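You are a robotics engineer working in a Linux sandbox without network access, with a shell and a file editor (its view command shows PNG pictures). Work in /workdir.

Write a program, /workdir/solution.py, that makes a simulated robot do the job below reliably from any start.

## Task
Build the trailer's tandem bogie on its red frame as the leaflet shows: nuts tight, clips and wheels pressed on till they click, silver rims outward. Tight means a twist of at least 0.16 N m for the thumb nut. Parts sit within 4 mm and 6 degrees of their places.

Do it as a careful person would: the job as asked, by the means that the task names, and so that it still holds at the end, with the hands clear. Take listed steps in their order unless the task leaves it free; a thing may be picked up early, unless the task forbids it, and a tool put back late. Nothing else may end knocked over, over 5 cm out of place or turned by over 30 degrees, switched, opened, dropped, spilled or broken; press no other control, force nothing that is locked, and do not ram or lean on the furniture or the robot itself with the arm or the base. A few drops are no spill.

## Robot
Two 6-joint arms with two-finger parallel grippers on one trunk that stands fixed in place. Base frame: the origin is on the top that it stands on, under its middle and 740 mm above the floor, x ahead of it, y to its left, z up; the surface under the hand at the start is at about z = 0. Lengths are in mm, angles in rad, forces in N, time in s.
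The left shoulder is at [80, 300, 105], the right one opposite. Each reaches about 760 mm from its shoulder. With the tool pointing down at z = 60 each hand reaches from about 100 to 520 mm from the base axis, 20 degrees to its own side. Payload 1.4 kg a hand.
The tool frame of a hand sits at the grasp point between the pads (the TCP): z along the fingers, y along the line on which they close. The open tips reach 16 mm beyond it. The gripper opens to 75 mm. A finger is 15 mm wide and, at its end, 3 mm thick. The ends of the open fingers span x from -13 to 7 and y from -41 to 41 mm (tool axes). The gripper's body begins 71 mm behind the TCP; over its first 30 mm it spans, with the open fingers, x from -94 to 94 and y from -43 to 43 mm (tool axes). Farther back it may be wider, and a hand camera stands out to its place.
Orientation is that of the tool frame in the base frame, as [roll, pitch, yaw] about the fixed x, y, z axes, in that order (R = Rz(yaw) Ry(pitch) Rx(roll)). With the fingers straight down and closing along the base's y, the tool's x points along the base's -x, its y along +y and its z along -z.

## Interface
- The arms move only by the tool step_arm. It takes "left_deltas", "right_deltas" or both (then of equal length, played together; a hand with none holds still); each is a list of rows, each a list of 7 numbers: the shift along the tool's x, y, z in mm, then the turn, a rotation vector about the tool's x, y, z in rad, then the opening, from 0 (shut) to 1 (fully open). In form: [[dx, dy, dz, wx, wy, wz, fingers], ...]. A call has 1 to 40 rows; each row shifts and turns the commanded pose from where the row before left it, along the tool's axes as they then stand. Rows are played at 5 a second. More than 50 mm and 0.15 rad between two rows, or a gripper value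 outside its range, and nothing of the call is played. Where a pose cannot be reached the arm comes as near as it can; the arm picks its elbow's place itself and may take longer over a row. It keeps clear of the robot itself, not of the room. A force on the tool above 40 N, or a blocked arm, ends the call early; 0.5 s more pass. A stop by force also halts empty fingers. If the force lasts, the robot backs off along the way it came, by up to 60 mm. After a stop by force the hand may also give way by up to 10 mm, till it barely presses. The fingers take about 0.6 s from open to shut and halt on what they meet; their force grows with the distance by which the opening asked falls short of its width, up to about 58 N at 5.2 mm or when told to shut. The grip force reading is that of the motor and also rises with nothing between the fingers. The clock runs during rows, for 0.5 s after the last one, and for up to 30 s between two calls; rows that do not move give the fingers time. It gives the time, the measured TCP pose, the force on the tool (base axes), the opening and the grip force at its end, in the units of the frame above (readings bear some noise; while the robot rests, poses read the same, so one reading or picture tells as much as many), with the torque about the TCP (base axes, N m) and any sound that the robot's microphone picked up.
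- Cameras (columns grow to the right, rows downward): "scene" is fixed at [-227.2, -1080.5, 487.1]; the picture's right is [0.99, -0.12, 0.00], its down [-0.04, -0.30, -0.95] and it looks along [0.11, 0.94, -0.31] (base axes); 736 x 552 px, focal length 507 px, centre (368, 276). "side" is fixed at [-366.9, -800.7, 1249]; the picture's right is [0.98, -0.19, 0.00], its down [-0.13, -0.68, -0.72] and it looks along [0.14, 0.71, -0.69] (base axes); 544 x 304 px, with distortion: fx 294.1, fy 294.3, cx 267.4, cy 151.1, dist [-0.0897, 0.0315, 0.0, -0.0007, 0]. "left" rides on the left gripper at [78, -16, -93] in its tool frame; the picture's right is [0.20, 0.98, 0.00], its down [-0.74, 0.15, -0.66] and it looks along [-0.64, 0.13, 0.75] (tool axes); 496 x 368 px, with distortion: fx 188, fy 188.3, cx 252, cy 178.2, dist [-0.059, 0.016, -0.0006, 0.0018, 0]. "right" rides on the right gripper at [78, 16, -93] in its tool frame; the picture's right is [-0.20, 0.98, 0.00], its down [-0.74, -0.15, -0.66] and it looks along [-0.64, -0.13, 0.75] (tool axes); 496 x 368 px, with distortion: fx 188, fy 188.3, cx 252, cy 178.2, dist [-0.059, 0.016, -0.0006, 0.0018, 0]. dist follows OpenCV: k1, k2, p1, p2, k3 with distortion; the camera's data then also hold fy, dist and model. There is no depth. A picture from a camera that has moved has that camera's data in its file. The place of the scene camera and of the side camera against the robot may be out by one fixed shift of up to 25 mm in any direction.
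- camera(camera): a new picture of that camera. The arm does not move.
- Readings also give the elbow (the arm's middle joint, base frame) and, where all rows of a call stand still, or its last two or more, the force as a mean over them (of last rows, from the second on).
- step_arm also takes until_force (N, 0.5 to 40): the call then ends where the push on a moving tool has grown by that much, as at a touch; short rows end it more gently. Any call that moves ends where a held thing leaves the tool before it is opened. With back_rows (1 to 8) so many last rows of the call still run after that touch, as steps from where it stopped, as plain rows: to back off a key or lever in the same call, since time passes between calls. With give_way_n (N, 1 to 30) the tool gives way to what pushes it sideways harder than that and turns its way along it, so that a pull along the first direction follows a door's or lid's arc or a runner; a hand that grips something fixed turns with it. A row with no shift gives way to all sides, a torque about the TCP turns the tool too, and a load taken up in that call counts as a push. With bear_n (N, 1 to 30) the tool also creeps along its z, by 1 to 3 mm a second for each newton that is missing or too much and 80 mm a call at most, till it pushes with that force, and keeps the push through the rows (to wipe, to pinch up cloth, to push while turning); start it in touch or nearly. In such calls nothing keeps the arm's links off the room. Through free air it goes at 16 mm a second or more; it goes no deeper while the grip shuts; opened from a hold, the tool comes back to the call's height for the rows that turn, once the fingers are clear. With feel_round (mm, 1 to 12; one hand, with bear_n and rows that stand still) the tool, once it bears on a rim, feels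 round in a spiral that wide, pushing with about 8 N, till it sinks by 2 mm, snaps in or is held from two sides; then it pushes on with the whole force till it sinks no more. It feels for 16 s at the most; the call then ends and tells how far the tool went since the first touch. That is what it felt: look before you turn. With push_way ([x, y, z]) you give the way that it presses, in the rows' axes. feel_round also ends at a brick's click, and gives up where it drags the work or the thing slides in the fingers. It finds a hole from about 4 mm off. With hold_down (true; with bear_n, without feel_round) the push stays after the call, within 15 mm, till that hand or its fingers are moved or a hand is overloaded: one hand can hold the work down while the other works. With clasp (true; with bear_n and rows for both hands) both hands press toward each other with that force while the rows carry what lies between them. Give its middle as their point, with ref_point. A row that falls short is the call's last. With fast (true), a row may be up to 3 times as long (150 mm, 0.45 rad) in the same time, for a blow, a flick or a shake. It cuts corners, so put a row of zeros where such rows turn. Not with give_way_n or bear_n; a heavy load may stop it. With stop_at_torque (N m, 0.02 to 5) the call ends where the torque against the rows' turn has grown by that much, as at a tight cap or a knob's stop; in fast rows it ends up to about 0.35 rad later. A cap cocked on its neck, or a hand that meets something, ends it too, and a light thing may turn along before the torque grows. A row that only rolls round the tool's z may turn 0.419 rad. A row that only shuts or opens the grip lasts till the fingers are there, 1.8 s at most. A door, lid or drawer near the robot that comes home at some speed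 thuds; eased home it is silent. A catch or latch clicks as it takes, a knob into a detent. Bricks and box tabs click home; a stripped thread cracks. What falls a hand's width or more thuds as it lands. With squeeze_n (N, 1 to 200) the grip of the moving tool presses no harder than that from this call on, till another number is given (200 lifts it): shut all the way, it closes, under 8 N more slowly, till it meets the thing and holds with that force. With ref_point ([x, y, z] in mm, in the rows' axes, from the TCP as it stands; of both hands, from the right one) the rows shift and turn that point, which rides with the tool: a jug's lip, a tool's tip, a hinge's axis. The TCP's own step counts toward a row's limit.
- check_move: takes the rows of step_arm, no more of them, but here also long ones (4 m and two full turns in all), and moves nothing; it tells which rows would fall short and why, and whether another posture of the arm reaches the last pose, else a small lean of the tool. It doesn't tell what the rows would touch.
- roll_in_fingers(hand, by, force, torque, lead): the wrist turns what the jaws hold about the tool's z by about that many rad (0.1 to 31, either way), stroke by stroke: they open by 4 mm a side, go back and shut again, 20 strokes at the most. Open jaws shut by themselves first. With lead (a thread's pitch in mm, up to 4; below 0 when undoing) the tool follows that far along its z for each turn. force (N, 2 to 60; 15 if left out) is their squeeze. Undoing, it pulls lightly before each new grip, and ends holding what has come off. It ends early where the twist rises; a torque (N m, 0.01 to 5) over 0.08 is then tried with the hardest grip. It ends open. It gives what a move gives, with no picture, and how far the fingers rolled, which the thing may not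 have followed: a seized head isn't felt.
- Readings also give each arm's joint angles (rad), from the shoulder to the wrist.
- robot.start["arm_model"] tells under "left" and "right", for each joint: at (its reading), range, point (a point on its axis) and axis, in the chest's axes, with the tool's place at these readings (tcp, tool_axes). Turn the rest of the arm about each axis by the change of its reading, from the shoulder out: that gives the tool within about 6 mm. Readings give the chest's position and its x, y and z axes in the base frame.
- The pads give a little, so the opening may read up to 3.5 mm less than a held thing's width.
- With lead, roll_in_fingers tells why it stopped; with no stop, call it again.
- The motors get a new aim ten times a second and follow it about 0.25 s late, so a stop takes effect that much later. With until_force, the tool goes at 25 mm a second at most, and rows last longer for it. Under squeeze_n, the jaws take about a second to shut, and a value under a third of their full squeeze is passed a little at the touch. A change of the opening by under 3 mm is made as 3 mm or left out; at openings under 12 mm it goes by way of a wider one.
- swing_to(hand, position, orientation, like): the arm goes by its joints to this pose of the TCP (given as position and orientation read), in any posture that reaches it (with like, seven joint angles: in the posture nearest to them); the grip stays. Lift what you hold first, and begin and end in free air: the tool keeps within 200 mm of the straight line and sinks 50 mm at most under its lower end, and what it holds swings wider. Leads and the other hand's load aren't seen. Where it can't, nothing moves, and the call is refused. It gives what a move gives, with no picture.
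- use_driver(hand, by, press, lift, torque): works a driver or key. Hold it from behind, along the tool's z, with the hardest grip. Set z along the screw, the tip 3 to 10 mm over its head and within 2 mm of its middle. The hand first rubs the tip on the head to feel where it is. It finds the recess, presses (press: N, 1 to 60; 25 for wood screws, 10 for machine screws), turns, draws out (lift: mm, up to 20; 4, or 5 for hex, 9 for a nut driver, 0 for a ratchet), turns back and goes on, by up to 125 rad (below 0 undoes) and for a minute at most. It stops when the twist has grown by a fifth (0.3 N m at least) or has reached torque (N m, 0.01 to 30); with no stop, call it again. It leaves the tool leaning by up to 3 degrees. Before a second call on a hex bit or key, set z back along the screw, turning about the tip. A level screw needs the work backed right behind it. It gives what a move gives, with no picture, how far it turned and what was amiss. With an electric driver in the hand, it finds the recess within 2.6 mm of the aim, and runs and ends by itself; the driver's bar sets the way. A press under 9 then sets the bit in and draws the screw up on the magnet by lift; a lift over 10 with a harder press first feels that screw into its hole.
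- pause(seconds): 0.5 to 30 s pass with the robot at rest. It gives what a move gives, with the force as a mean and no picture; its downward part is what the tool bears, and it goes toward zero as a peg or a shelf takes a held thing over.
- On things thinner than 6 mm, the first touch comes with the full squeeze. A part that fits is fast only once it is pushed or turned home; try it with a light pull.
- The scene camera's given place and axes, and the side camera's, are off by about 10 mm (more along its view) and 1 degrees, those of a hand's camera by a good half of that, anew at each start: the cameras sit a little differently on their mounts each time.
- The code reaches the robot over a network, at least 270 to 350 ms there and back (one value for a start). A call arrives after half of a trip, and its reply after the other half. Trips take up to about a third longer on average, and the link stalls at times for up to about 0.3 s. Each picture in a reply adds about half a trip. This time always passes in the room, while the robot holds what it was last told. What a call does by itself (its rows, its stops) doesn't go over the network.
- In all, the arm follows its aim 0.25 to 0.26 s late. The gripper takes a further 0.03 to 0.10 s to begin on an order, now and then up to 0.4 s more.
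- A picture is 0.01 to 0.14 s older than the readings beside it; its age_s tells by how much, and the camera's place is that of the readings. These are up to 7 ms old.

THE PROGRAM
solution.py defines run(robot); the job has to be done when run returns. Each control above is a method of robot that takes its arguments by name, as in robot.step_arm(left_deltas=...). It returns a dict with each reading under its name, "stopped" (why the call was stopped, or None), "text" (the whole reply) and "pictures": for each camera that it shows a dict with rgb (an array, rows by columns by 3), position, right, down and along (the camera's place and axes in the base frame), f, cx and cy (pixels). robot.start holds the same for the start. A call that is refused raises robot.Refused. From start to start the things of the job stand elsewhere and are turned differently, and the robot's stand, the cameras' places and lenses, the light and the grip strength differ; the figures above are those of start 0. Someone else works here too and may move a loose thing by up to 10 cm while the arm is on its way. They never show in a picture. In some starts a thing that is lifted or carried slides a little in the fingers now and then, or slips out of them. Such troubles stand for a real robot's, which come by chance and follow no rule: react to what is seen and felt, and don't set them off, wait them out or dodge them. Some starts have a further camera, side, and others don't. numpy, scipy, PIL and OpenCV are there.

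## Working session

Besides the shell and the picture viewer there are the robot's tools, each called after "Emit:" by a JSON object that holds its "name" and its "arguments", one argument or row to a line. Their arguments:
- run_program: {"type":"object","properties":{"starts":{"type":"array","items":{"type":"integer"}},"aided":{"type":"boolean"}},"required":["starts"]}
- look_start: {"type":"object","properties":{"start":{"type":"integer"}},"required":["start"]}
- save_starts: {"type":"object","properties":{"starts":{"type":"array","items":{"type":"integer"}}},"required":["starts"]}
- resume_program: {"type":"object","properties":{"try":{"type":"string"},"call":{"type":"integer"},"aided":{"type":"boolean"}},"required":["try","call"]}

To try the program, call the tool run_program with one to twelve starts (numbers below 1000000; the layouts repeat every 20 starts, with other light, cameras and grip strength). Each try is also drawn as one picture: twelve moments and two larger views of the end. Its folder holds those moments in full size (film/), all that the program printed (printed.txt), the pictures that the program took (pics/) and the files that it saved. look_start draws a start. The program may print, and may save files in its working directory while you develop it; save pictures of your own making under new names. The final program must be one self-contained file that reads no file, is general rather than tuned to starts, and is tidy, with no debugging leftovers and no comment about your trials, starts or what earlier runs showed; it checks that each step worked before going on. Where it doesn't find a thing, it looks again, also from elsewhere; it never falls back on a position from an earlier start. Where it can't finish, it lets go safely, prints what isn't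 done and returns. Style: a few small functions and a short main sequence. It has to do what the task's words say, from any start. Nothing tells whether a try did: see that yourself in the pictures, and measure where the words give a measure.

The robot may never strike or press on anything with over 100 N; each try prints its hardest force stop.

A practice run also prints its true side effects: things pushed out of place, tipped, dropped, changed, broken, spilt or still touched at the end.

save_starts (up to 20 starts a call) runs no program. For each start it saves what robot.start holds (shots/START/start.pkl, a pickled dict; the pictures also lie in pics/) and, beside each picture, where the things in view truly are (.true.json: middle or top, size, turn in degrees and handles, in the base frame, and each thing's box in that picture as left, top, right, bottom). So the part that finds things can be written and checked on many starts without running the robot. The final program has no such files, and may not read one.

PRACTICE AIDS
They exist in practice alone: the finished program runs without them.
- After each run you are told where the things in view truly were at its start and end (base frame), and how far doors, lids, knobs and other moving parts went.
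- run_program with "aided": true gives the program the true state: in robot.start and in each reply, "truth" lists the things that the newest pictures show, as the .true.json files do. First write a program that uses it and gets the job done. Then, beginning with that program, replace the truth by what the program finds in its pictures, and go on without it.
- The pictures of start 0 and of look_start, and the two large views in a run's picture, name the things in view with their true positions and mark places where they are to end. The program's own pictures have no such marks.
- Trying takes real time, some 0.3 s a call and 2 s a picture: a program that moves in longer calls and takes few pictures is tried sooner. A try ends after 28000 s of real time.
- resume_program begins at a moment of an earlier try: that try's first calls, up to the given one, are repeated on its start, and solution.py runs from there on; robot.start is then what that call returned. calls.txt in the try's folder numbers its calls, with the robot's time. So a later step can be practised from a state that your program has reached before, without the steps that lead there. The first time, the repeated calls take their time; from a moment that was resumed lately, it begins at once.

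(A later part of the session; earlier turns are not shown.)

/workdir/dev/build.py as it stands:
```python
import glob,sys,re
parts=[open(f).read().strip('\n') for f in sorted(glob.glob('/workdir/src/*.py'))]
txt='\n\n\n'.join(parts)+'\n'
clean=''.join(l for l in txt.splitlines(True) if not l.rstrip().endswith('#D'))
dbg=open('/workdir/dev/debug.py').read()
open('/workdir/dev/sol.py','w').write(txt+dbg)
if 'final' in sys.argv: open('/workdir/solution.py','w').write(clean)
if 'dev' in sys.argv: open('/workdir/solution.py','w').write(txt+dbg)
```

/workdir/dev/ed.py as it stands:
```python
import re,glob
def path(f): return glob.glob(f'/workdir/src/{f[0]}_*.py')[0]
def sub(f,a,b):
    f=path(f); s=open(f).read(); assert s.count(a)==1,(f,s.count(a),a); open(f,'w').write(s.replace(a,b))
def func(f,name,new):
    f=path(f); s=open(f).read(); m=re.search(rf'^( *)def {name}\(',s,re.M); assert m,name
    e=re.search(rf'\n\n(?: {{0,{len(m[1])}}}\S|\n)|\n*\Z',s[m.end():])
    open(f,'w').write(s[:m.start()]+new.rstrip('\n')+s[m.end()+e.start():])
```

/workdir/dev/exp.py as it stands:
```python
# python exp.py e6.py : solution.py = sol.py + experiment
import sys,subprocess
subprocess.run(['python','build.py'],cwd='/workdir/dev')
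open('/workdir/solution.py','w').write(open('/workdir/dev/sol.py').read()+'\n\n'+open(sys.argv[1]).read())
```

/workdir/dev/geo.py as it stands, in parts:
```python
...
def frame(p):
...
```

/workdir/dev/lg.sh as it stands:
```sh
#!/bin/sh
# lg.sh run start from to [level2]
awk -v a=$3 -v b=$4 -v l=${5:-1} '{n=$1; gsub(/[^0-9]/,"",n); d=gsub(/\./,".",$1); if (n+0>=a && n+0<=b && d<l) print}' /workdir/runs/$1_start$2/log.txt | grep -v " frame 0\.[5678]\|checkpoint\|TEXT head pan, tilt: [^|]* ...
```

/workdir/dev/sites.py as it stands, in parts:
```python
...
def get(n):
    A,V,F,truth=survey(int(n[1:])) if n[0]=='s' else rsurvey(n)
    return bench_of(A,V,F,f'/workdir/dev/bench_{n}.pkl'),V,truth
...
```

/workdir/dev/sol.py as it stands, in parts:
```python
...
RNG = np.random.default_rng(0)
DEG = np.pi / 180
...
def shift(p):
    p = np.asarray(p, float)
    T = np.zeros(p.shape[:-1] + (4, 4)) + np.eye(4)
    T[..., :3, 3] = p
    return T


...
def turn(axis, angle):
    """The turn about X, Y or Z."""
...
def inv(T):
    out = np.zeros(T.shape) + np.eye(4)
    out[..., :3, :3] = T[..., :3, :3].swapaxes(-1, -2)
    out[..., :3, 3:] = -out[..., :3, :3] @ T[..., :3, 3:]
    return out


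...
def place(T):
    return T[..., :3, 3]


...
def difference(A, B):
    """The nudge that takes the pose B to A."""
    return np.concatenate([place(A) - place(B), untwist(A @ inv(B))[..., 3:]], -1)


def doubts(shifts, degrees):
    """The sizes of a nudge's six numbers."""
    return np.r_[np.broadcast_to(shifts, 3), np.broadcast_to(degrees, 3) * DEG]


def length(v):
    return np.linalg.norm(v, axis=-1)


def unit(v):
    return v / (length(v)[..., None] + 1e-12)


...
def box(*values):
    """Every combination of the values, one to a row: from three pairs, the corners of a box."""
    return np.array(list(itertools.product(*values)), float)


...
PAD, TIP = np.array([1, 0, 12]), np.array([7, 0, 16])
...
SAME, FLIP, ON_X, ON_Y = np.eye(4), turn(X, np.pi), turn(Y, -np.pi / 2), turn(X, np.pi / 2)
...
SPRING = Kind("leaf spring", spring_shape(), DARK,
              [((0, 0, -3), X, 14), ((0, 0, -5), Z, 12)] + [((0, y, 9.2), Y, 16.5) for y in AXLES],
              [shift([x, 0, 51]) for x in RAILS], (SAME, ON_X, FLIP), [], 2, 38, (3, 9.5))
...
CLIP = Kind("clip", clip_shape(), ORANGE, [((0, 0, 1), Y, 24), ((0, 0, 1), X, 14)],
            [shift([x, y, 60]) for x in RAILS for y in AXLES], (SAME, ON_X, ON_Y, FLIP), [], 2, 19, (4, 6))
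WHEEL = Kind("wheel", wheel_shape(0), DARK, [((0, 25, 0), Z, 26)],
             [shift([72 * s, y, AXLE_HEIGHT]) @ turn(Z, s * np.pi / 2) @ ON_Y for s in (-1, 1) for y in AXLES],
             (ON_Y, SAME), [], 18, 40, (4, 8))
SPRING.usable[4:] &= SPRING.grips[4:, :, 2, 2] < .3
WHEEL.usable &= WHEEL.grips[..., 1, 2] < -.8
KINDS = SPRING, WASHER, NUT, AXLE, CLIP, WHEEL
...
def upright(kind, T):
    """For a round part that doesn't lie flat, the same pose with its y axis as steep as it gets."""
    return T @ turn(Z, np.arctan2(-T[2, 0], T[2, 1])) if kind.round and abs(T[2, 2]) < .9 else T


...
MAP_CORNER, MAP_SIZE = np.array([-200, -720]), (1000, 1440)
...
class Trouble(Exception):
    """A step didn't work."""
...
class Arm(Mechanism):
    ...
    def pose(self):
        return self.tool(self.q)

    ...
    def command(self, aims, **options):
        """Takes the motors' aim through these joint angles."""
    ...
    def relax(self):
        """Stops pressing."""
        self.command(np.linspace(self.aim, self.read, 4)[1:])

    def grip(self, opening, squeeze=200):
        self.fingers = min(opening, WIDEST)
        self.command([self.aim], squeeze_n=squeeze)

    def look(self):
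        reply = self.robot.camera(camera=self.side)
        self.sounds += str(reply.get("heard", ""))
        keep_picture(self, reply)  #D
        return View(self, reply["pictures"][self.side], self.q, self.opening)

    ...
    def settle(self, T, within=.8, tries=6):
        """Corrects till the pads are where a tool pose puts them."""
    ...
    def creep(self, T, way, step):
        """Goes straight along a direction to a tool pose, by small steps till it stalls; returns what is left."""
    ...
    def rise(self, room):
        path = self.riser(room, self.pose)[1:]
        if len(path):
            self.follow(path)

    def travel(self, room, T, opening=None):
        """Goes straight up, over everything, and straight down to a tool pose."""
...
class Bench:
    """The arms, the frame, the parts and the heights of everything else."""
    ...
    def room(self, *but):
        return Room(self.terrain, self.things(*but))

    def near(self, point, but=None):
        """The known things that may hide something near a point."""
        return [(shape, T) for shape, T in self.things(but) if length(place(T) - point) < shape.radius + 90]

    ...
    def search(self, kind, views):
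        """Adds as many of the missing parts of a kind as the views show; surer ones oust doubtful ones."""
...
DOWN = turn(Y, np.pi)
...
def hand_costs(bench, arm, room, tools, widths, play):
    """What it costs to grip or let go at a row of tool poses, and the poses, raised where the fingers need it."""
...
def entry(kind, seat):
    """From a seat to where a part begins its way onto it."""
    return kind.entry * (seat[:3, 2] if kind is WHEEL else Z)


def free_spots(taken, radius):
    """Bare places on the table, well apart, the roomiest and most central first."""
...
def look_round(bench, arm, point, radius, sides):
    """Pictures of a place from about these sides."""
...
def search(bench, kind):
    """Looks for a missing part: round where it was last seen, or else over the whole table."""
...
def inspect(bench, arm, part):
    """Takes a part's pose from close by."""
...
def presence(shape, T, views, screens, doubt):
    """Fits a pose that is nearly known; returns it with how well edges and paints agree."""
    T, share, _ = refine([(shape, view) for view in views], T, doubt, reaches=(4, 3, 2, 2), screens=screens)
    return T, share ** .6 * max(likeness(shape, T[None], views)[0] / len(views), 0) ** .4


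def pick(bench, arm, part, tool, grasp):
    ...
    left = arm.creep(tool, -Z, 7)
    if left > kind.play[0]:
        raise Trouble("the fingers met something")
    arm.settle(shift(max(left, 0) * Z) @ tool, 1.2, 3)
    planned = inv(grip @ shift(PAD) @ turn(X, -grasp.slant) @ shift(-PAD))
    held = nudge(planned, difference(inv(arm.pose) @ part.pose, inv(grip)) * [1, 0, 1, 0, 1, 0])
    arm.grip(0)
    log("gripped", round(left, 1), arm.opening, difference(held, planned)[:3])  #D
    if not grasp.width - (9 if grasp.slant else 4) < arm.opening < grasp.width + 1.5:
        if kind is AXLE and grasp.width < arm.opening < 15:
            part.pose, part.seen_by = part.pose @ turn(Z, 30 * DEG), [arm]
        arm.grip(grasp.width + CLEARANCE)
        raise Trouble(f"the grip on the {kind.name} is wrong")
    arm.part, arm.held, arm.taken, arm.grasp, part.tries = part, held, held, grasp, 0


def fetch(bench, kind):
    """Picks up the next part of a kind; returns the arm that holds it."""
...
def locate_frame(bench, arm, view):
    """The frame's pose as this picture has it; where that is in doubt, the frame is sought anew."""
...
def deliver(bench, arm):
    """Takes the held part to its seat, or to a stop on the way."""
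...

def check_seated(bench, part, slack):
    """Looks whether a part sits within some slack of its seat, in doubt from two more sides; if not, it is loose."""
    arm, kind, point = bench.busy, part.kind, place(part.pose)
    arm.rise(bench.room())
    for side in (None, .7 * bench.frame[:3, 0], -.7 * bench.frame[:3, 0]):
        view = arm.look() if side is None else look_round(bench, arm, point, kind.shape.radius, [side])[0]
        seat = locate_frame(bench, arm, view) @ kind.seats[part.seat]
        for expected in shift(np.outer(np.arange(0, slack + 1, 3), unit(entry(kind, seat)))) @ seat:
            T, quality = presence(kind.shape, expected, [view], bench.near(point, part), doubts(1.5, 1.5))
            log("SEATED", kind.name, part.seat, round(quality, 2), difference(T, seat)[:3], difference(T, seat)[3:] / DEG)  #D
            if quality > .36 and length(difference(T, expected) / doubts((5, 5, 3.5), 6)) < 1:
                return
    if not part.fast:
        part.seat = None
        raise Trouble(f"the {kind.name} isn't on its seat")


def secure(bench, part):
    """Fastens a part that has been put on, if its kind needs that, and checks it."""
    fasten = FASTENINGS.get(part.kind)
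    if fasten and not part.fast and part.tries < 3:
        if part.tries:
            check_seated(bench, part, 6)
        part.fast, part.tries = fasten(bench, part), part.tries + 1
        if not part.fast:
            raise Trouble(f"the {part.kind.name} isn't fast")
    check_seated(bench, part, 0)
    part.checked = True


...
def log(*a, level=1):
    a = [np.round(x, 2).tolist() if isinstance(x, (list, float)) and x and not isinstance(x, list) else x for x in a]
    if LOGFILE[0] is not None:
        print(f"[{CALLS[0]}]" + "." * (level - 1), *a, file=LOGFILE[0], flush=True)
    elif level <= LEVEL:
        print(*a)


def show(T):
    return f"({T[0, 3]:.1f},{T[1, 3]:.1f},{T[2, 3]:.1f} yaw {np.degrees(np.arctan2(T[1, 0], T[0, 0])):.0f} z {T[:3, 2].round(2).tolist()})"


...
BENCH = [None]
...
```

```bash
cd /workdir/dev; cat > t.py <<'EOF'
from ed import *
func('j','check_seated','''def sits(bench, part, seat, view, slack):
    """Whether a picture shows a part within some slack of its seat, rather than farther out or elsewhere."""
    kind, screens = part.kind, bench.near(place(seat), part)
    poses = shift(np.outer([*range(0, slack + 1, 3), slack + 6], unit(entry(kind, seat)))) @ seat
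    *within, (_, beyond) = fits = [presence(kind.shape, T, [view], screens, doubts(1.5, 1.5)) for T in poses]
    log("SEATED", kind.name, part.seat, *[(round(float(q), 2), difference(T, seat)[:3].round().tolist()) for T, q in fits])  #D
    return any(quality > max(.34, beyond - .06) and length(difference(T, expected) / doubts((5, 5, 3.5), 6)) < 1
               for (T, quality), expected in zip(within, poses))


def check_seated(bench, part, slack):
    """Looks whether a part sits on its seat, in doubt from two more sides; if not, it is loose."""
    arm, kind = bench.busy, part.kind
    arm.rise(bench.room())
    for side in (None, .7 * bench.frame[:3, 0], -.7 * bench.frame[:3, 0]):
        view = arm.look() if side is None else look_round(bench, arm, place(part.pose), kind.shape.radius, [side])[0]
        if sits(bench, part, locate_frame(bench, arm, view) @ kind.seats[part.seat], view, slack):
            return
    if not part.fast:
        part.seat = None
        raise Trouble(f"the {kind.name} isn't on its seat")
''')
sub('j','''        if not part.fast:
            raise Trouble(f"the {part.kind.name} isn't fast")''','''        if not part.fast:
            part.seat = None if part.kind is CLIP else part.seat
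            raise Trouble(f"the {part.kind.name} isn't fast")''')
sub('j','''    """Fastens a part that has been put on, if its kind needs that, and checks it."""''','''    """Fastens a part that has been put on, if its kind needs that, and checks it. A clip gets one try to a placing."""''')
sub('b','[((0, 25, 0), Z, 26)]','[((0, 25, 0), Z, 26), ((0, 31.5, 0), X, 70.5)]')
sub('b','WHEEL.usable &= WHEEL.grips[..., 1, 2] < -.8','WHEEL.usable &= WHEEL.grips[..., 1, 2] < np.array([[-.8], [-.8], [-.3], [-.3]])')
sub('j','''    if not grasp.width - (9 if grasp.slant else 4) < arm.opening < grasp.width + 1.5:''','''    if not -(9 if grasp.slant or kind is WHEEL else 4) < arm.opening - grasp.width < (4 if kind is WHEEL else 1.5):''')
EOF
python t.py; cat > e7.py <<'EOF'
def job(robot):
    bench = Bench(robot); BENCH[0]=bench
    def truth(tag):
        r=robot.camera(camera=bench.busy.side)
        log(tag,[(t['centre'],t['tilt']) for t in r.get('truth',[]) if 'wheel' in t['name'] and (t['centre'][2]!=50 or t['tilt']!=90)])
    for cycle in range(3):
        arm=None
        for k in range(6):
            try: arm=fetch(bench,WHEEL); break
            except Trouble as e: log('TROUBLE',e)
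        if arm is None: return
        part=arm.part
        spot=[s for s in free_spots(bench.room().wide,90) if s[1]*arm.sign>-60][cycle%2]
        yaw,lean=box(np.arange(0,360,30)*DEG,(-35*DEG,35*DEG)).T
        poses=shift(spot+52*Z)@turn(Z,yaw)@turn(X,lean)@upright(WHEEL,ON_Y)
        tools=(poses[:,None]@WHEEL.symmetries@inv(arm.held)).reshape(-1,4,4)
        c=hand_costs(bench,arm,bench.room(),tools,26,0)[0]+np.where(tools[:,2,2]<-.7,RNG.uniform(0,3,len(tools)),99)
        arm.travel(bench.room(),tools[c.argmin()]); arm.part=None; arm.grip(75); arm.command([arm.aim]*4); arm.rise(bench.room()); truth('dropped')
        others=[p for p in bench.loose(WHEEL) if p is not part]
        bench.parts.remove(part); bench.last_seen=spot*1.
        for k in range(7):
            try:
                if len(bench.loose(WHEEL))<4: search(bench,WHEEL)
                mine=[p for p in bench.loose(WHEEL) if p not in others]
                if not mine: continue
                if abs(mine[0].pose[2,2])<.3 and mine[0].seen_by: log('STANDS',show(mine[0].pose)); truth('end'); break
                loose=bench.loose; bench.loose=lambda kind:[p for p in loose(kind) if p not in others]
                try:
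                    if abs(mine[0].pose[2,2])<.3: inspect(bench,bench.busy,mine[0]); continue
                    a=fetch(bench,WHEEL); truth('gripped'); a.rise(bench.room()); log('risen',a.opening); truth('risen')
                    deliver(bench,a); truth('put')
                finally: del bench.loose
            except Trouble as e:
                log('TROUBLE',e); a=bench.busy
                with suppress(Trouble):
                    a.relax(); a.part=None; a.grip(75); a.rise(bench.room())
                truth('after trouble')
plain_run=job
EOF
python exp.py e7.py; python - <<'EOF'
from lab import *
print(WHEEL.usable.astype(int)); print(SPRING.usable.astype(int))
EOF
OMP_NUM_THREADS=1 python plan.py h0 > o0.txt & OMP_NUM_THREADS=1 python plan.py h1 > o1.txt; wait; cat o0.txt o1.txt | grep -v "^$" | sed 's/  le/ SP/; s/  wa.*  ax/ AX/; s/  cl.*  wh/ WH/' | paste - -
```

```text
[[1 1 1 1 0 0 0 0 0 0 0 0 0 0 0 0 0 0 0 0 0 0 0 0 0 0 0 0 0 0 0 0 0 1 1 1]
 [1 1 1 1 0 0 0 0 0 0 0 0 0 0 0 0 0 0 0 0 0 0 0 0 0 0 0 0 0 0 0 0 0 1 1 1]
 [0 0 0 0 0 0 0 0 0 0 0 0 0 0 0 0 0 0 0 0 1 1 1 1 1 1 1 1 1 1 1 1 1 1 0 0]
 [0 0 1 1 1 1 1 1 1 1 1 1 1 1 1 1 0 0 0 0 0 0 0 0 0 0 0 0 0 0 0 0 0 0 0 0]]
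[[1 1 1 1 1 1 1 1 1 1 1 1 1 1 1 1 1 1 1 1 1 1 1 1 1 1 1 1 1 1 1 1 1 1 1 1]
 [1 1 1 1 1 1 1 1 1 1 1 1 1 1 1 1 1 1 1 1 1 1 1 1 1 1 1 1 1 1 1 1 1 1 1 1]
 [0 0 1 1 1 1 1 1 1 1 1 1 1 1 1 1 1 1 0 0 1 1 1 1 1 1 1 1 1 1 1 1 1 1 1 1]
 [0 0 1 1 1 1 1 1 1 1 1 1 1 1 1 1 1 1 0 0 1 1 1 1 1 1 1 1 1 1 1 1 1 1 1 1]
 [0 0 0 0 0 0 0 0 1 1 1 1 1 1 1 1 1 1 1 1 1 1 1 1 1 0 0 0 0 0 0 0 0 0 0 0]
 [0 0 0 0 0 0 0 0 1 1 1 1 1 1 1 1 1 1 1 1 1 1 1 1 1 0 0 0 0 0 0 0 0 0 0 0]
 [0 0 0 0 0 0 0 0 1 1 1 1 1 1 1 1 1 1 1 1 1 1 1 1 1 0 0 0 0 0 0 0 0 0 0 0]
 [0 0 0 0 0 0 0 0 1 1 1 1 1 1 1 1 1 1 1 1 1 1 1 1 1 0 0 0 0 0 0 0 0 0 0 0]]
START s0	 SP l10>10,l10>10 AX r20>20,r0>0 WH l10>10 l5,l10>10 l10,r10>10 r10,r10>10 r0
START s5	 SP l10>10,l30>40*,l10>10 AX l20>20,r20>20 WH l10>10 l10,l10>10 l10,r0>20 r10,r0>20 l20
START s8	 SP l20>20,l30>30 AX r10>10,r20>20 WH r10>30 r25,l10>50 l30,r50>30 r15,r0>40 r5
START s14	 SP l0>0,l5>10 AX l0>0,r0>0 WH r10>10 r10,r10>10 r0,l2>0*,l10>10 l10,l2>0*,l10>10 l0
START s18	 SP l9>10,l0>0*,r0>0 AX r0>0,r0>0 WH r10>10 r5,r10>10 r0,l11>10 l0,l3>20 l5
START 033_start3	 SP l20>20,l40>40 AX r10>10,r0>0 WH r10>10 r0,r10>10 r10,l20>20 l20,l20>20 r15
START 033_start7	 SP l0>0,l6>10 AX r10>10,r10>10 WH l0>0 l10,l10>10 l5,r10>10 r10,r10>10 r0
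START 033_start16	 SP l20>20,l20>20 AX r0>0,r20>20 WH l10>10 l10,l20>20 l15,r40>20 r15,r10>10 r5
START s2	 SP l10>10,l30>30*,r0>0 AX r0>0,r0>0 WH r10>10 r5,r0>20 r0,r10>10 r0,r30>10 r15
START s6	 SP l21>0,l35>30*S,r40>40*,r0>0 AX r0>0,r0>0 WH l10>10 l0,r10>10 r5,r10>10 r0,l1>0 l0
START s11	 SP l30>30,l40>40*,l20>20 AX l20>20,r15>0*S,r20>20 WH r10>50 l50,l2>20 l15,r0>40 r30,r40>20 r10
START s15	 SP l20>20,l30>30 AX r10>10,r20>20 WH r10>10 r5,r10>10 r10,r20>20 r10,l0>20 l20
START 033_start1	 SP l13>20,l23>30 AX r20>20,r10>10 WH r10>10 r5,r20>20 r10,l20>20 l15,l20>20 l20
START 033_start4	 SP l0>0*,r0>0,l10>10*,r0>0 AX r0>0,r0>0 WH l0>20 l0,l10>10 r0,r0>0 r0,r10>10 r5
START 033_start13	 SP r10>10,l20>20 AX r0>0,r0>0 WH r0>0 r0,r10>10 r0,l0>20 l5,l0>20 r10
```

Emit:
{"name": "run_program", "arguments": {
  "starts": [0,3,7],
  "aided": true
}}

```text
start 0: the program ran to its end; ended at 890 s after 393 calls; force stops 0; side effects: none; picture: runs/036_start0/film.png
truly, at the start (base frame, mm): bogie frame middle [296.0, -6.0, 35.0], turned -89.0 degrees; leaf spring middle [484.0, 436.0, 11.0], turned 146.0 degrees; clamp washer middle [536.0, 302.0, 4.0], turned 71.0 degrees; leaf spring middle [263.0, 142.0, 11.0], turned 58.0 degrees; clamp washer middle [412.0, 546.0, 4.0], turned 48.0 degrees; axle middle [236.0, -311.0, 16.0], turned -2.0 degrees; axle middle [444.0, -175.0, 23.0], turned -95.0 degrees; thumb nut middle [477.0, 40.0, 6.0], turned -29.0 degrees; thumb nut middle [482.0, -54.0, 6.0], turned 23.0 degrees; trailer wheel middle [243.0, 324.0, 50.0], turned -96.0 degrees; trailer wheel middle [259.0, -117.0, 50.0], turned -105.0 degrees; trailer wheel middle [237.0, 267.0, 50.0], turned -96.0 degrees; trailer wheel middle [244.0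, -173.0, 50.0], turned -105.0 degrees; axle clip middle [316.0, 315.0, 7.0], turned -34.0 degrees; axle clip middle [223.0, 420.0, 7.0], turned -148.0 degrees; axle clip middle [598.0, 330.0, 7.0], turned 138.0 degrees
truly, at the end (base frame, mm): bogie frame middle [296.0, -6.0, 35.0], turned -89.0 degrees; leaf spring middle [287.0, 175.0, 11.0], turned 63.0 degrees; axle middle [236.0, -311.0, 16.0], turned -2.0 degrees; axle middle [444.0, -175.0, 23.0], turned -95.0 degrees; thumb nut middle [482.0, -54.0, 6.0], turned 23.0 degrees; trailer wheel middle [179.0, 220.0, 13.0], turned 100.0 degrees; trailer wheel middle [337.0, -123.0, 43.0], turned 27.0 degrees; trailer wheel middle [228.0, 150.0, 13.0], turned 168.0 degrees; trailer wheel middle [244.0, -173.0, 50.0], turned -4.0 degrees; axle clip middle [223.0, 420.0, 7.0], turned -148.0 degrees; axle clip middle [281.0, 453.0, 7.0], turned -55.0 degrees; axle rest middle [420.0, -173.0, 13.0], turned -95.0 degrees; wheel cradle middle [251.0, -145.0, 11.0], turned -105.0 degrees; model fire extinguisher middle [240.0, -385.0, 22.0], turned -90.0 degrees; wheel cradle middle [240.0, 302.0, 11.0], turned -103.0 degrees; model toolbox middle [235.0, -438.0, 16.0], turned -90.0 degrees
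cpu 116 calls 393 troubles 0

start 3: the program ran to its end; ended at 1022 s after 485 calls; force stops 0; side effects: none; picture: runs/036_start3/film.png
truly, at the start (base frame, mm): bogie frame middle [362.0, -78.0, 35.0], turned -87.0 degrees; leaf spring middle [528.0, 354.0, 11.0], turned 107.0 degrees; clamp washer middle [474.0, 18.0, 4.0], turned -28.0 degrees; leaf spring middle [392.0, 384.0, 11.0], turned 127.0 degrees; clamp washer middle [523.0, -15.0, 4.0], turned 42.0 degrees; axle middle [553.0, -423.0, 16.0], turned 46.0 degrees; axle middle [370.0, -215.0, 16.0], turned 3.0 degrees; thumb nut middle [178.0, 190.0, 6.0], turned -55.0 degrees; thumb nut middle [231.0, 183.0, 6.0], turned -34.0 degrees; trailer wheel middle [366.0, 183.0, 50.0], turned -95.0 degrees; trailer wheel middle [230.0, -287.0, 50.0], turned -79.0 degrees; trailer wheel middle [361.0, 125.0, 50.0], turned -95.0 degrees; trailer wheel middle [240.0, -344.0, 50.0], turned -79.0 degrees; axle clip middle [271.0, 30.0, 7.0], turned -120.0 degrees; axle clip middle [552.0, 213.0, 7.0], turned -22.0 degrees; axle clip middle [424.0, 18.0, 7.0], turned -177.0 degrees
truly, at the end (base frame, mm): 
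cpu 141 calls 485 troubles 0

start 7: the program ran to its end; ended at 1230 s after 598 calls; force stops 1, the hardest at 40 N; side effects: none; picture: runs/036_start7/film.png
truly, at the start (base frame, mm): bogie frame middle [277.0, -17.0, 35.0], turned -93.0 degrees; leaf spring middle [377.0, 275.0, 26.0], turned 22.0 degrees; clamp washer middle [108.0, 116.0, 4.0], turned 87.0 degrees; leaf spring middle [376.0, 441.0, 11.0], turned -105.0 degrees; clamp washer middle [581.0, 263.0, 4.0], turned 19.0 degrees; axle middle [384.0, -119.0, 16.0], turned 179.0 degrees; axle middle [271.0, -308.0, 16.0], turned -146.0 degrees; thumb nut middle [462.0, 54.0, 6.0], turned -147.0 degrees; trailer wheel middle [262.0, 249.0, 50.0], turned -82.0 degrees; trailer wheel middle [163.0, -136.0, 50.0], turned -104.0 degrees; trailer wheel middle [270.0, 192.0, 50.0], turned -82.0 degrees; trailer wheel middle [149.0, -192.0, 50.0], turned -104.0 degrees; axle clip middle [530.0, 306.0, 7.0], turned -157.0 degrees; axle clip middle [485.0, 154.0, 7.0], turned 147.0 degrees; axle clip middle [454.0, 353.0, 7.0], turned -52.0 degrees; axle clip middle [280.0, -134.0, 7.0], turned -20.0 degrees
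truly, at the end (base frame, mm): bogie frame middle [277.0, -17.0, 35.0], turned -93.0 degrees; leaf spring middle [377.0, 275.0, 26.0], turned 22.0 degrees; leaf spring middle [376.0, 441.0, 11.0], turned -105.0 degrees; axle middle [403.0, -185.0, 16.0], turned -131.0 degrees; axle middle [278.0, -377.0, 16.0], turned 175.0 degrees; thumb nut middle [462.0, 54.0, 6.0], turned -147.0 degrees; trailer wheel middle [243.0, 282.0, 50.0], turned -168.0 degrees; trailer wheel middle [510.0, -81.0, 13.0], turned -35.0 degrees; trailer wheel middle [340.0, 197.0, 13.0], turned 130.0 degrees; trailer wheel middle [207.0, -159.0, 13.0], turned 1.0 degrees; axle clip middle [530.0, 306.0, 7.0], turned -157.0 degrees; axle clip middle [485.0, 154.0, 7.0], turned 147.0 degrees; axle clip middle [454.0, 353.0, 7.0], turned -52.0 degrees; axle clip middle [280.0, -134.0, 7.0], turned -20.0 degrees; wheel cradle middle [124.0, -148.0, 11.0], turned -102.0 degrees; axle rest middle [438.0, -253.0, 13.0], turned -87.0 degrees
cpu 142 calls 598 troubles 0
```

```bash
cd /workdir/dev; for s in 0 3 7; do echo S$s; W=150 ./lg.sh 036 $s 48 900 | grep -v "shine\|route\|choose\|load" | sed 's/np.float64//g; s/\.0,/,/g; s/\.0\]/]/g'| head -${N:-62}; done
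```

```text
S0
[52] inspect wheel left (238.6,327.3,49.6 yaw -6 z [0.11, 0.99, -0]) 0.57 [-0.6 1. -0.4]
[55] hover wheel 0.69 [0.1 -0.6 -1.2] [-0.9 0.1 -0.4] (246,326.5,85.1 yaw 174 z [0.17, -0.02, -0.98])
[61] gripped -1.0 25.5 [-0.6 0. -0.9]
[66] dropped [([172, 123, 36], 137), ([240, 295, 11], 0)]
[74] searched wheel [('(233.1,269.2,50.0 yaw -6 z [0.11, 0.99, 0])', (0.74)), ('(255.8,-114.2,50.0 yaw -13 z [-0.23, -0.97, -0])', np.fl
[78] inspect wheel left (181.1,143.9,11.9 yaw -156 z [0, -0, -1]) 0.62 [-0.8 0.1 0.2]
[82] hover wheel 0.69 [0.3 0.5 -0.2] [-0.2 0.1 -0. ] (149.4,122.3,21.8 yaw 34 z [0.41, 0.28, -0.87])
[86] TEXT left hand out of reach, approached as far as the arm can: row 1 (row 1: the arm would meet the robot's body; short by 6.0 mm and 0.0 rad)
[87] resync [0.2 0.5 -0.3] 28.69
[87] TROUBLE the arm fell short
[91] after trouble [([184, 142, 13], 180), ([240, 295, 11], 0)]
[95] inspect wheel left (180.9,144.4,12.0 yaw -156 z [-0, -0.01, -1]) 0.66 [-0.5 -0.1 0.3]
[96] TEXT left hand out of reach, approached as far as the arm can: row 29 (row 29: the arm would meet the robot's body; short by 4.0 mm and 0.052 rad
[97] resync [0.3 0.2 -0. ] 26.28
[97] TROUBLE the arm fell short
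[100] after trouble [([184, 142, 13], 180)]
[104] inspect wheel left (180.7,144.5,12.3 yaw -155 z [0, -0.01, -1]) 0.68 [-0.3 0.1 0.3]
[107] hover wheel 0.54 [-0.3 -0.1 0.2] [0. 0.2 0. ] (217.8,154.3,22.1 yaw -166 z [-0.48, -0.14, -0.86])
[114] gripped -1.8 13.6 [-0.1 0. -0.4]
[115] TROUBLE the grip on the wheel is wrong
[119] after trouble [([167, 137, 13], 180), ([240, 295, 11], 0)]
[123] inspect wheel left (163.6,138.1,13.0 yaw 44 z [-0, -0, 1]) 0.7 [-16.7 -6.3 0.5]
[128] inspect wheel right (163.1,137.8,13.3 yaw 45 z [-0, 0.01, -1]) 0.75 [-0.5 -0.3 0.3]
[130] hover wheel 0.73 [-0. -0.3 -0.3] [0.2 0. 0. ] (166.2,101.2,24.0 yaw -85 z [-0.04, 0.5, -0.86])
[138] gripped -3.7 0.0 [1. 0. -0.]
[139] TROUBLE the grip on the wheel is wrong
[143] after trouble []
[148] inspect wheel right (162.7,158.5,11.5 yaw -146 z [0, -0, 1]) 0.77 [-0.4 21. -1.5]
[153] inspect wheel left (162.9,158.7,12.0 yaw -147 z [-0, 0, -1]) 0.7 [0.2 0.2 0.5]
[155] hover wheel 0.62 [0.3 0.6 -1. ] [-0.5 0.2 0. ] (158.1,120.6,21.8 yaw 83 z [0.06, 0.5, -0.87])
[163] gripped 3.8 0.0 [-2.6 0. 3. ]
[164] TROUBLE the grip on the wheel is wrong
[168] after trouble [([176, 170, 13], 180)]
[172] inspect wheel left (172.6,172.8,10.2 yaw -147 z [0, -0, 1]) 0.65 [9.5 13.6 -0.8]
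[175] hover wheel 0.7 [0.5 0.5 -0.5] [-0.2 0.1 -0. ] (155.5,138.5,20.1 yaw 63 z [0.22, 0.45, -0.87])
[182] gripped -0.5 0.0 [0.7 0. -0.3]
[183] TROUBLE the grip on the wheel is wrong
[187] after trouble []
[191] inspect wheel left (182.6,185.6,10.3 yaw 28 z [-0, -0, 1]) 0.66 [9.5 12.3 0.6]
[192] TEXT left hand out of reach, approached as far as the arm can: row 29 (row 29: the arm would meet the robot's body; short by 5.0 mm and 0.122 ra
[193] resync [0.1 0. -0.1] 17.67
[193] TROUBLE the arm fell short
[196] after trouble []
[201] inspect wheel left (232.2,269.5,49.7 yaw -6 z [0.1, 0.99, -0]) 0.66 [-0.9 0.3 -0.3]
[204] hover wheel 0.64 [0.4 -0.6 -0.9] [-0.5 0.1 -0.7] (222.6,270.5,85.2 yaw 174 z [0.17, -0.02, -0.98])
[212] gripped -0.4 25.5 [-0. 0. 0.2]
[217] dropped []
[225] searched wheel [('(255.8,-114.2,50.0 yaw -13 z [-0.23, -0.97, -0])', (0.67)), ('(242.4,-170,50.0 yaw -13 z [-0.23, -0.97, -0])',
[230] inspect wheel right (188.4,96.9,12.5 yaw -53 z [-0, -0, 1]) 0.67 [-0.4 -0.4 -0. ]
[232] hover wheel 0.65 [-0. -0.3 0.2] [0.5 -0.2 -0. ] (179.8,61.2,23.3 yaw -103 z [0.12, 0.49, -0.87])
[237] gripped 0.2 0.0 [0.2 0. 0. ]
[238] TROUBLE the grip on the wheel is wrong
[242] after trouble [([183, 198, 13], 180), ([197, 113, 13], 0), ([251, -145, 11], 0), ([240, 295, 11], 0)]
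[247] inspect wheel left (194.2,115.6,12.0 yaw -58 z [-0, 0, 1]) 0.77 [5.8 19. -0.7]
[251] hover wheel 0.62 [0.5 0.8 -0.4] [0.2 -0.1 0. ] (161.5,95.4,21.9 yaw 32 z [0.43, 0.26, -0.87])
[257] gripped -0.3 0.0 [0.2 0. -0.3]
[258] TROUBLE the grip on the wheel is wrong
[262] after trouble []
[267] inspect wheel right (208.4,123.3,12.6 yaw -118 z [0, -0, 1]) 0.73 [13.7 7. 1. ]
[269] hover wheel 0.71 [0.7 -0.1 -0. ] [0.9 -0. 0. ] (197.3,88.4,23.5 yaw -108 z [0.15, 0.48, -0.87])
[277] gripped -3.2 0.0 [0.1 0. 0.7]
[278] TROUBLE the grip on the wheel is wrong
S3
[51] inspect wheel left (371.1,119.9,44.4 yaw -6 z [-0.1, -0.99, -0]) 0.62 [0.9 7.4 -5.6]
[54] hover wheel 0.58 [0.5 -0.7 0. ] [0.8 -0.1 0.8] (351.9,121.9,75.2 yaw 174 z [0.34, -0.04, -0.94])
[64] gripped -3.1 26.0 [0.5 0. 1.5]
[69] dropped [([147, 72, 38], 47)]
[77] searched wheel [('(375.2,169.7,50.0 yaw -5 z [0.09, 1, 0])', (0.67)), ('(235.8,-350.4,50.0 yaw -170 z [0.17, -0.99, -0])', np.flo
[81] inspect wheel left (129.9,71.3,12.4 yaw -39 z [-0, -0, 1]) 0.79 [-0. 0. -0.]
[84] hover wheel 0.84 [-0.6 0.4 0.5] [-0.4 0.3 0. ] (142.6,107.6,22.3 yaw 71 z [-0.21, -0.61, -0.77])
[93] gripped -1.3 0.0 [0.3 0. 0.5]
[94] TROUBLE the grip on the wheel is wrong
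[98] after trouble [([120, 54, 13], 0)]
[103] inspect wheel right (124.7,51,12.7 yaw -103 z [0, -0, 1]) 0.77 [-4.6 -20.6 -0.2]
[106] hover wheel 0.74 [0. 0.2 0. ] [0.3 0.2 -0. ] (135.7,14.1,22.6 yaw -73 z [-0.18, 0.62, -0.77])
[111] gripped -0.5 0.0 [-0.5 0. -0.3]
[112] TROUBLE the grip on the wheel is wrong
[116] after trouble [([114, 72, 13], 0)]
[121] inspect wheel right (119.9,69.2,12.9 yaw -137 z [-0, -0, 1]) 0.84 [-4.8 18. 0.2]
[123] hover wheel 0.79 [-0.8 0.3 -0.4] [0.1 0.3 0. ] (152.4,52.3,23.8 yaw -27 z [-0.44, 0.23, -0.87])
[129] gripped -1.1 0.0 [-0.9 0. -0.2]
[130] TROUBLE the grip on the wheel is wrong
[134] after trouble [([98, 81, 13], 0)]
[138] inspect wheel right (104.3,78.1,13.0 yaw -116 z [0, -0, 1]) 0.77 [-14.8 8.6 0.4]
[141] hover wheel 0.79 [-0.7 0.7 -0.1] [0.3 0.4 0. ] (130.8,50.2,22.8 yaw -46 z [-0.44, 0.47, -0.77])
[146] gripped 0.1 0.0 [-0.4 0. 0.3]
[147] TROUBLE the grip on the wheel is wrong
[151] after trouble [([84, 95, 13], 0)]
[156] inspect wheel right (90.3,93.6,12.5 yaw -134 z [0, -0, 1]) 0.68 [-13.4 14.9 -0.4]
[159] hover wheel 0.87 [-1.3 -0.4 0.4] [0. 0.5 -0. ] (126.8,77.5,21.0 yaw 156 z [-0.59, 0.26, -0.77])
[165] gripped 0.5 0.0 [-0.4 0. 0.4]
[166] TROUBLE the grip on the wheel is wrong
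[170] after trouble [([67, 103, 13], 0)]
[171] TEXT right hand out of reach, approached as far as the arm can: row 31 (row 31: the arm would meet the robot's body; short by 7.0 mm and 0.105 r
[172] resync [0.4 -0.5 0.1] 18.44
[172] TROUBLE the arm fell short
[175] after trouble [([67, 103, 13], 0)]
[178] TEXT right hand out of reach, approached as far as the arm can: row 12 (row 12: the arm would meet the robot's body; short by 2.0 mm and 0.122 r
[179] resync [0.5 -0.1 -0.2] 46.24
[179] TROUBLE the arm fell short
[182] after trouble [([67, 103, 13], 0)]
[187] inspect wheel left (375.7,169.9,49.8 yaw -7 z [0.11, 0.99, -0]) 0.54 [0.4 0.2 -0.2]
[192] hover wheel 0.54 [-0.4 0.3 0. ] [-0.2 0. -0.6] (366.1,171.1,85.3 yaw 173 z [0.17, -0.02, -0.98])
[199] gripped -0.9 25.8 [-0.7 0. -0.8]
[204] dropped [([192, 102, 35], 41), ([67, 103, 13], 0)]
[212] searched wheel [('(235.8,-350.4,50.0 yaw -170 z [0.17, -0.99, -0])', (0.66)), ('(226.1,-293.9,50.0 yaw -170 z [0.17, -0.99, -0])',
[216] inspect wheel left (181.3,105.5,12.6 yaw 123 z [0, -0, 1]) 0.82 [0.2 -0.1 0.1]
[219] hover wheel 0.84 [-0.9 0.3 1.5] [-0.1 0. -0. ] (193.1,143.7,21.1 yaw -107 z [-0.19, -0.61, -0.77])
[225] gripped -0.5 0.0 [0.1 0. -0.5]
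[226] TROUBLE the grip on the wheel is wrong
[230] after trouble [([167, 89, 13], 0), ([67, 103, 13], 0)]
[234] inspect wheel left (173.8,85.3,12.5 yaw -61 z [-0, -0, 1]) 0.83 [-6.7 -20.5 -1.5]
[237] hover wheel 0.75 [-1.5 0.1 0.3] [-0.5 -0.3 0. ] (200,115.5,21.1 yaw -131 z [-0.42, -0.49, -0.77])
[243] gripped 0.6 0.0 [-0.6 0. 0.1]
[244] TROUBLE the grip on the wheel is wrong
[248] after trouble [([155, 71, 13], 0), ([67, 103, 13], 0)]
[252] inspect wheel left (161.3,67.9,12.2 yaw 98 z [-0, -0, 1]) 0.79 [-11. -17.5 -0.6]
[257] inspect wheel right (160.4,67.7,12.4 yaw 98 z [-0, -0, 1]) 0.79 [-0.8 -0.1 0.2]
[260] hover wheel 0.65 [0.3 -0.5 -0.1] [0.2 0.1 0. ] (159,29.3,22.1 yaw -92 z [0.03, 0.65, -0.76])
[266] gripped -1.6 0.0 [-0.9 0. -0.5]
[267] TROUBLE the grip on the wheel is wrong
[271] after trouble [([156, 91, 13], 0), ([67, 103, 13], 0)]
[275] inspect wheel right (162.4,88.1,12.9 yaw -132 z [-0, -0, 1]) 0.76 [1.6 20.8 0.5]
[279] hover wheel 0.75 [0.3 -0.5 -0.2] [0.3 0. -0. ] (179.4,55.6,23.8 yaw -62 z [-0.23, 0.44, -0.87])
[285] gripped -0.2 0.0 [-0.2 0. -0.2]
S7
[51] inspect wheel left (257.6,200.7,49.8 yaw -169 z [-0.19, 0.98, -0]) 0.53 [-0.5 0.7 -0.2]
[54] hover wheel 0.67 [-0.6 -0.3 -0.2] [-0.9 -0.1 -1. ] (250.2,199.4,85.3 yaw -169 z [0, -0, -1])
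[64] gripped -1.3 25.6 [-0.8 0. -0.4]
[70] dropped [([313, 126, 13], 0)]
[78] searched wheel [('(247.6,256.4,50.0 yaw -169 z [-0.18, 0.98, -0])', (0.74)), ('(144.3,-185.4,50.0 yaw 165 z [-0.26, -0.97, -0])', n
[82] inspect wheel left (303.1,137.8,12.8 yaw -75 z [-0, 0, 1]) 0.78 [0.5 -0.2 -0.5]
[84] hover wheel 0.62 [-0.1 0.3 0.2] [0.6 -0.3 0. ] (273.1,116.8,23.7 yaw -145 z [0.41, 0.29, -0.87])
[92] gripped -1.4 0.0 [0.7 0. 0.5]
[93] TROUBLE the grip on the wheel is wrong
[97] after trouble [([330, 136, 13], 0)]
[101] inspect wheel left (318.9,148.5,12.9 yaw 174 z [-0, 0, 1]) 0.8 [15.9 10.4 -0.1]
[106] inspect wheel right (318.3,148,12.9 yaw 174 z [0, -0, 1]) 0.62 [-0.6 -0.5 0. ]
[110] hover wheel 0.72 [-0.2 -1.3 1.3] [0.3 0.2 0. ] (339.9,116.3,22.8 yaw 124 z [-0.28, 0.41, -0.87])
[118] gripped 1.8 16.0 [-1. 0. 1.6]
[119] TROUBLE the grip on the wheel is wrong
[123] after trouble [([308, 145, 13], 0)]
[128] inspect wheel left (297.2,155.7,13.3 yaw -4 z [-0, -0, 1]) 0.84 [-20.9 8.9 -0.9]
[134] inspect wheel right (297,154.3,14.0 yaw -5 z [-0, -0.01, 1]) 0.76 [-0.2 -1.4 0.7]
[136] hover wheel 0.73 [-0.2 -0.4 1. ] [-0.2 -0.2 -0. ] (318.1,124.2,24.6 yaw -55 z [-0.29, 0.42, -0.86])
[141] gripped 0.1 0.0 [0.1 0. 0.3]
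[142] TROUBLE the grip on the wheel is wrong
[146] after trouble [([247, 273, 50], 89), ([300, 160, 13], 0)]
[150] inspect wheel right (288.1,170.8,12.7 yaw 81 z [-0, -0, 1]) 0.56 [-8.6 17. -2.3]
[155] hover wheel 0.61 [-0.7 -0.6 -0.7] [0.1 0.1 -0. ] (313.4,142,22.6 yaw 131 z [-0.33, 0.38, -0.87])
[165] TROUBLE the fingers met something
[169] after trouble [([300, 160, 13], 0)]
[174] inspect wheel left (288.6,170.4,12.9 yaw 81 z [0, -0, 1]) 0.8 [1.1 0.1 0.9]
[177] hover wheel 0.65 [0.8 0.6 -0.4] [0.2 -0.2 -0. ] (249.3,162.9,24.5 yaw 11 z [0.63, 0.12, -0.77])
[197] TEXT stopped in row 1 (left hand): the force on the tool passed its limit at 40 N (the readings are from after the stop)
[198] resync [-1. 0.3 -1.4] 21.07
[198] TROUBLE stopped in row 1 (left hand): the force on the tool passed its limit at 40 N (the readings are from after the stop)
[202] after trouble [([320, 167, 13], 0)]
[206] inspect wheel left (308.4,178,12.4 yaw 22 z [-0, 0, 1]) 0.84 [19. 7. -0.1]
[209] hover wheel 0.75 [0.5 0.3 -0.6] [-0.1 0. 0. ] (276.1,157.4,22.3 yaw 32 z [0.42, 0.27, -0.87])
[214] gripped -0.5 0.0 [-0.1 0. -0.6]
[215] TROUBLE the grip on the wheel is wrong
[219] after trouble [([335, 178, 13], 0)]
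[223] inspect wheel left (322.5,190.5,12.4 yaw 167 z [-0, -0, 1]) 0.78 [13.5 12.3 0.6]
[225] hover wheel 0.86 [-0.4 0.9 1.5] [-0.1 0.1 0. ] (313.9,153.1,22.3 yaw 77 z [0.11, 0.49, -0.87])
[237] gripped 3.3 0.0 [-1.6 0. 3.1]
[238] TROUBLE the grip on the wheel is wrong
[242] after trouble [([340, 197, 13], 0)]
[243] TEXT left hand out of reach, approached as far as the arm can: row 12 (row 12: the arm would meet the other arm; short by 19.0 mm and 0.087 rad)
[244] resync [0.4 0.3 0.2] 15.51
[244] TROUBLE the arm fell short
[249] inspect wheel left (158.8,-129.6,50.3 yaw 166 z [-0.25, -0.97, 0]) 0.52 [-0.1 0.3 0.3]
[251] TEXT left hand out of reach, approached as far as the arm can: row 11 (row 11: the arm would meet the other arm; short by 5.0 mm and 0.14 rad)
[252] resync [0.5 0.2 -0.1] 24.73
[252] TROUBLE the arm fell short
[257] inspect wheel right (162.6,-138.5,45.8 yaw -15 z [-0.25, -0.94, 0.23]) 0.5 [3.7 -9. -4.5]
[263] inspect wheel left (162.6,-133.4,49.9 yaw 163 z [0.29, 0.96, 0]) 0.59 [0. 5.1 4.2]
[268] hover wheel 0.5 [-0.8 0.3 -0.4] [-0.1 0. 0.8] (171.7,-136.2,85.4 yaw 163 z [0, 0, -1])
[276] gripped -1.4 25.6 [1.1 0. 0. ]
[281] dropped [([454, -31, 36], 42), ([340, 197, 13], 0)]
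[289] searched wheel [('(247.6,256.4,50.0 yaw -169 z [-0.18, 0.98, -0])', (0.74)), ('(144.3,-185.4,50.0 yaw 165 z [-0.26, -0.97, -0])', 
[293] inspect wheel right (434.3,-5.2,17.6 yaw 19 z [0.11, -0.02, 0.99]) 0.69 [-0.7 -0.6 0.6]
[299] inspect wheel left (435.9,-5.4,17.4 yaw 19 z [0.11, -0.02, 0.99]) 0.64 [1.6 -0.2 -0.2]
[302] hover wheel 0.71 [0.5 0.2 0.4] [-2.1 0.3 0. ] (437.7,31.1,28.8 yaw 93 z [-0.11, -0.48, -0.87])
[309] gripped -3.0 0.0 [-0.5 0. -0.3]
[310] TROUBLE the grip on the wheel is wrong
[314] after trouble [([439, -39, 17], 6), ([340, 197, 13], 0)]
[318] inspect wheel left (436.1,-23.8,20.5 yaw 73 z [0.23, 0.02, 0.97]) 0.59 [-0.3 -18.7 2.6]
```

```bash
cd /workdir/dev; cat > e8h.py <<'EOF'
def truth(bench,tag):
    r=bench.busy.robot.camera(camera=bench.busy.side)
    log(tag,round(bench.busy.opening,1),[(t['centre'],t['tilt']) for t in r.get('truth',[]) if t['name']=='trailer wheel' and (t['centre'][2]!=50 or t['tilt']!=90)])
def lay_flat(bench):
    arm=None
    for k in range(6):
        try: arm=fetch(bench,WHEEL); break
        except Trouble as e: log('TROUBLE',e)
    part=arm.part
    spot=max([s for s in free_spots(bench.room().wide,110) if s[1]*arm.sign>-60 and s[0]>240],key=lambda s:cv2.distanceTransform((bench.room().wide==0).astype(np.uint8),2,5)[tuple((s[:2]-MAP_CORNER).astype(int))])
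    yaw,lean=box(np.arange(0,360,30)*DEG,(-35*DEG,35*DEG)).T
    poses=shift(spot+52*Z)@turn(Z,yaw)@turn(X,lean)@upright(WHEEL,ON_Y)
    tools=(poses[:,None]@WHEEL.symmetries@inv(arm.held)).reshape(-1,4,4)
    c=hand_costs(bench,arm,bench.room(),tools,26,0)[0]+np.where(tools[:,2,2]<-.7,0,99)
    arm.travel(bench.room(),tools[c.argmin()]); arm.part=None; arm.grip(75); arm.command([arm.aim]*4); arm.rise(bench.room()); truth(bench,'dropped')
    others=[p for p in bench.loose(WHEEL) if p is not part]
    bench.parts.remove(part); bench.last_seen=spot*1.; search(bench,WHEEL)
    return arm,[p for p in bench.loose(WHEEL) if p not in others][0],spot
EOF
cat e8h.py - > e8.py <<'EOF'
def job(robot):
    bench = Bench(robot); BENCH[0]=bench
    arm,part,spot=lay_flat(bench)
    for tilt,squeeze in [(0,4),(0,10),(0,25),(25,6),(25,20),(-42,8),(0,200),(10,2)]:
        try:
            inspect(bench,arm,part); c=place(part.pose)*[1,1,0]
            yaw=np.arange(0,360,10)*DEG; B=shift(c)@turn(Z,yaw)
            if tilt>=0: tools=B@shift([30,0,4+11*np.sin(tilt*DEG)])@DOWN@turn(Y,tilt*DEG)@shift(-TIP)
            else: tools=B@shift([30,0,10])@turn(Z,np.pi)@DOWN@turn(Y,tilt*DEG)@shift([4.4,0,-16])
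            cost=hand_costs(bench,arm,bench.room(part),tools,66,0)[0]+3*(B[:,:3,0]@unit(spot-c))
            k=cost.argmin(); T=tools[k]; way=-B[k,:3,0]
            arm.travel(bench.room(),shift(35*Z)@T,75); arm.settle(shift(35*Z)@T,1.5); l1=arm.creep(T,-Z,7); arm.settle(T,1.2,3)
            l2=arm.creep(shift(way*14)@T,way,3); truth(bench,f'R {tilt} {squeeze} cost {cost[k]:.1f} left {l1:.1f} {l2:.1f} pushed')
            arm.grip(0,squeeze); o=arm.opening; arm.command([arm.aim]*5); truth(bench,f'R   shut {o}')
            if arm.opening>55:
                P=arm.pose; arm.creep(shift(60*Z)@P,Z,15); truth(bench,'R   lifted'); arm.command([arm.aim]*15); truth(bench,'R   waited'); arm.creep(P,-Z,10)
            arm.grip(75); arm.rise(bench.room())
            part.pose=shift(way*10)@part.pose
        except Trouble as e:
            log('TROUBLE',e)
            with suppress(Trouble): arm.relax(); arm.grip(75); arm.rise(bench.room())
            if part not in bench.parts: return
plain_run=job
EOF
python exp.py e8.py
```

```text
(no output)
```

Emit:
{"name": "run_program", "arguments": {
  "starts": [7],
  "aided": true
}}

```text
start 7: the program ran to its end; ended at 553 s after 328 calls; force stops 0; side effects: none; picture: runs/037_start7/film.png
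truly, at the start (base frame, mm): bogie frame middle [277.0, -17.0, 35.0], turned -93.0 degrees; leaf spring middle [377.0, 275.0, 26.0], turned 22.0 degrees; clamp washer middle [108.0, 116.0, 4.0], turned 87.0 degrees; leaf spring middle [376.0, 441.0, 11.0], turned -105.0 degrees; clamp washer middle [581.0, 263.0, 4.0], turned 19.0 degrees; axle middle [384.0, -119.0, 16.0], turned 179.0 degrees; axle middle [271.0, -308.0, 16.0], turned -146.0 degrees; thumb nut middle [462.0, 54.0, 6.0], turned -147.0 degrees; trailer wheel middle [262.0, 249.0, 50.0], turned -82.0 degrees; trailer wheel middle [163.0, -136.0, 50.0], turned -104.0 degrees; trailer wheel middle [270.0, 192.0, 50.0], turned -82.0 degrees; trailer wheel middle [149.0, -192.0, 50.0], turned -104.0 degrees; axle clip middle [530.0, 306.0, 7.0], turned -157.0 degrees; axle clip middle [485.0, 154.0, 7.0], turned 147.0 degrees; axle clip middle [454.0, 353.0, 7.0], turned -52.0 degrees; axle clip middle [280.0, -134.0, 7.0], turned -20.0 degrees
truly, at the end (base frame, mm): bogie frame middle [276.0, -20.0, 35.0], turned -92.0 degrees; leaf spring middle [377.0, 275.0, 26.0], turned 22.0 degrees; clamp washer middle [108.0, 116.0, 4.0], turned 87.0 degrees; leaf spring middle [376.0, 441.0, 11.0], turned -105.0 degrees; axle middle [384.0, -119.0, 16.0], turned 179.0 degrees; axle middle [271.0, -308.0, 16.0], turned -146.0 degrees; thumb nut middle [462.0, 54.0, 6.0], turned -147.0 degrees; thumb nut middle [209.0, 111.0, 6.0], turned 121.0 degrees; trailer wheel middle [262.0, 249.0, 50.0], turned 113.0 degrees; trailer wheel middle [163.0, -136.0, 50.0], turned -104.0 degrees; trailer wheel middle [256.0, 81.0, 13.0], turned 115.0 degrees; trailer wheel middle [149.0, -192.0, 50.0], turned -104.0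 degrees; axle clip middle [530.0, 306.0, 7.0], turned -157.0 degrees; axle clip middle [485.0, 154.0, 7.0], turned 147.0 degrees; axle clip middle [454.0, 353.0, 7.0], turned -52.0 degrees; axle clip middle [280.0, -134.0, 7.0], turned -20.0 degrees
cpu 71 calls 328 troubles 0
```

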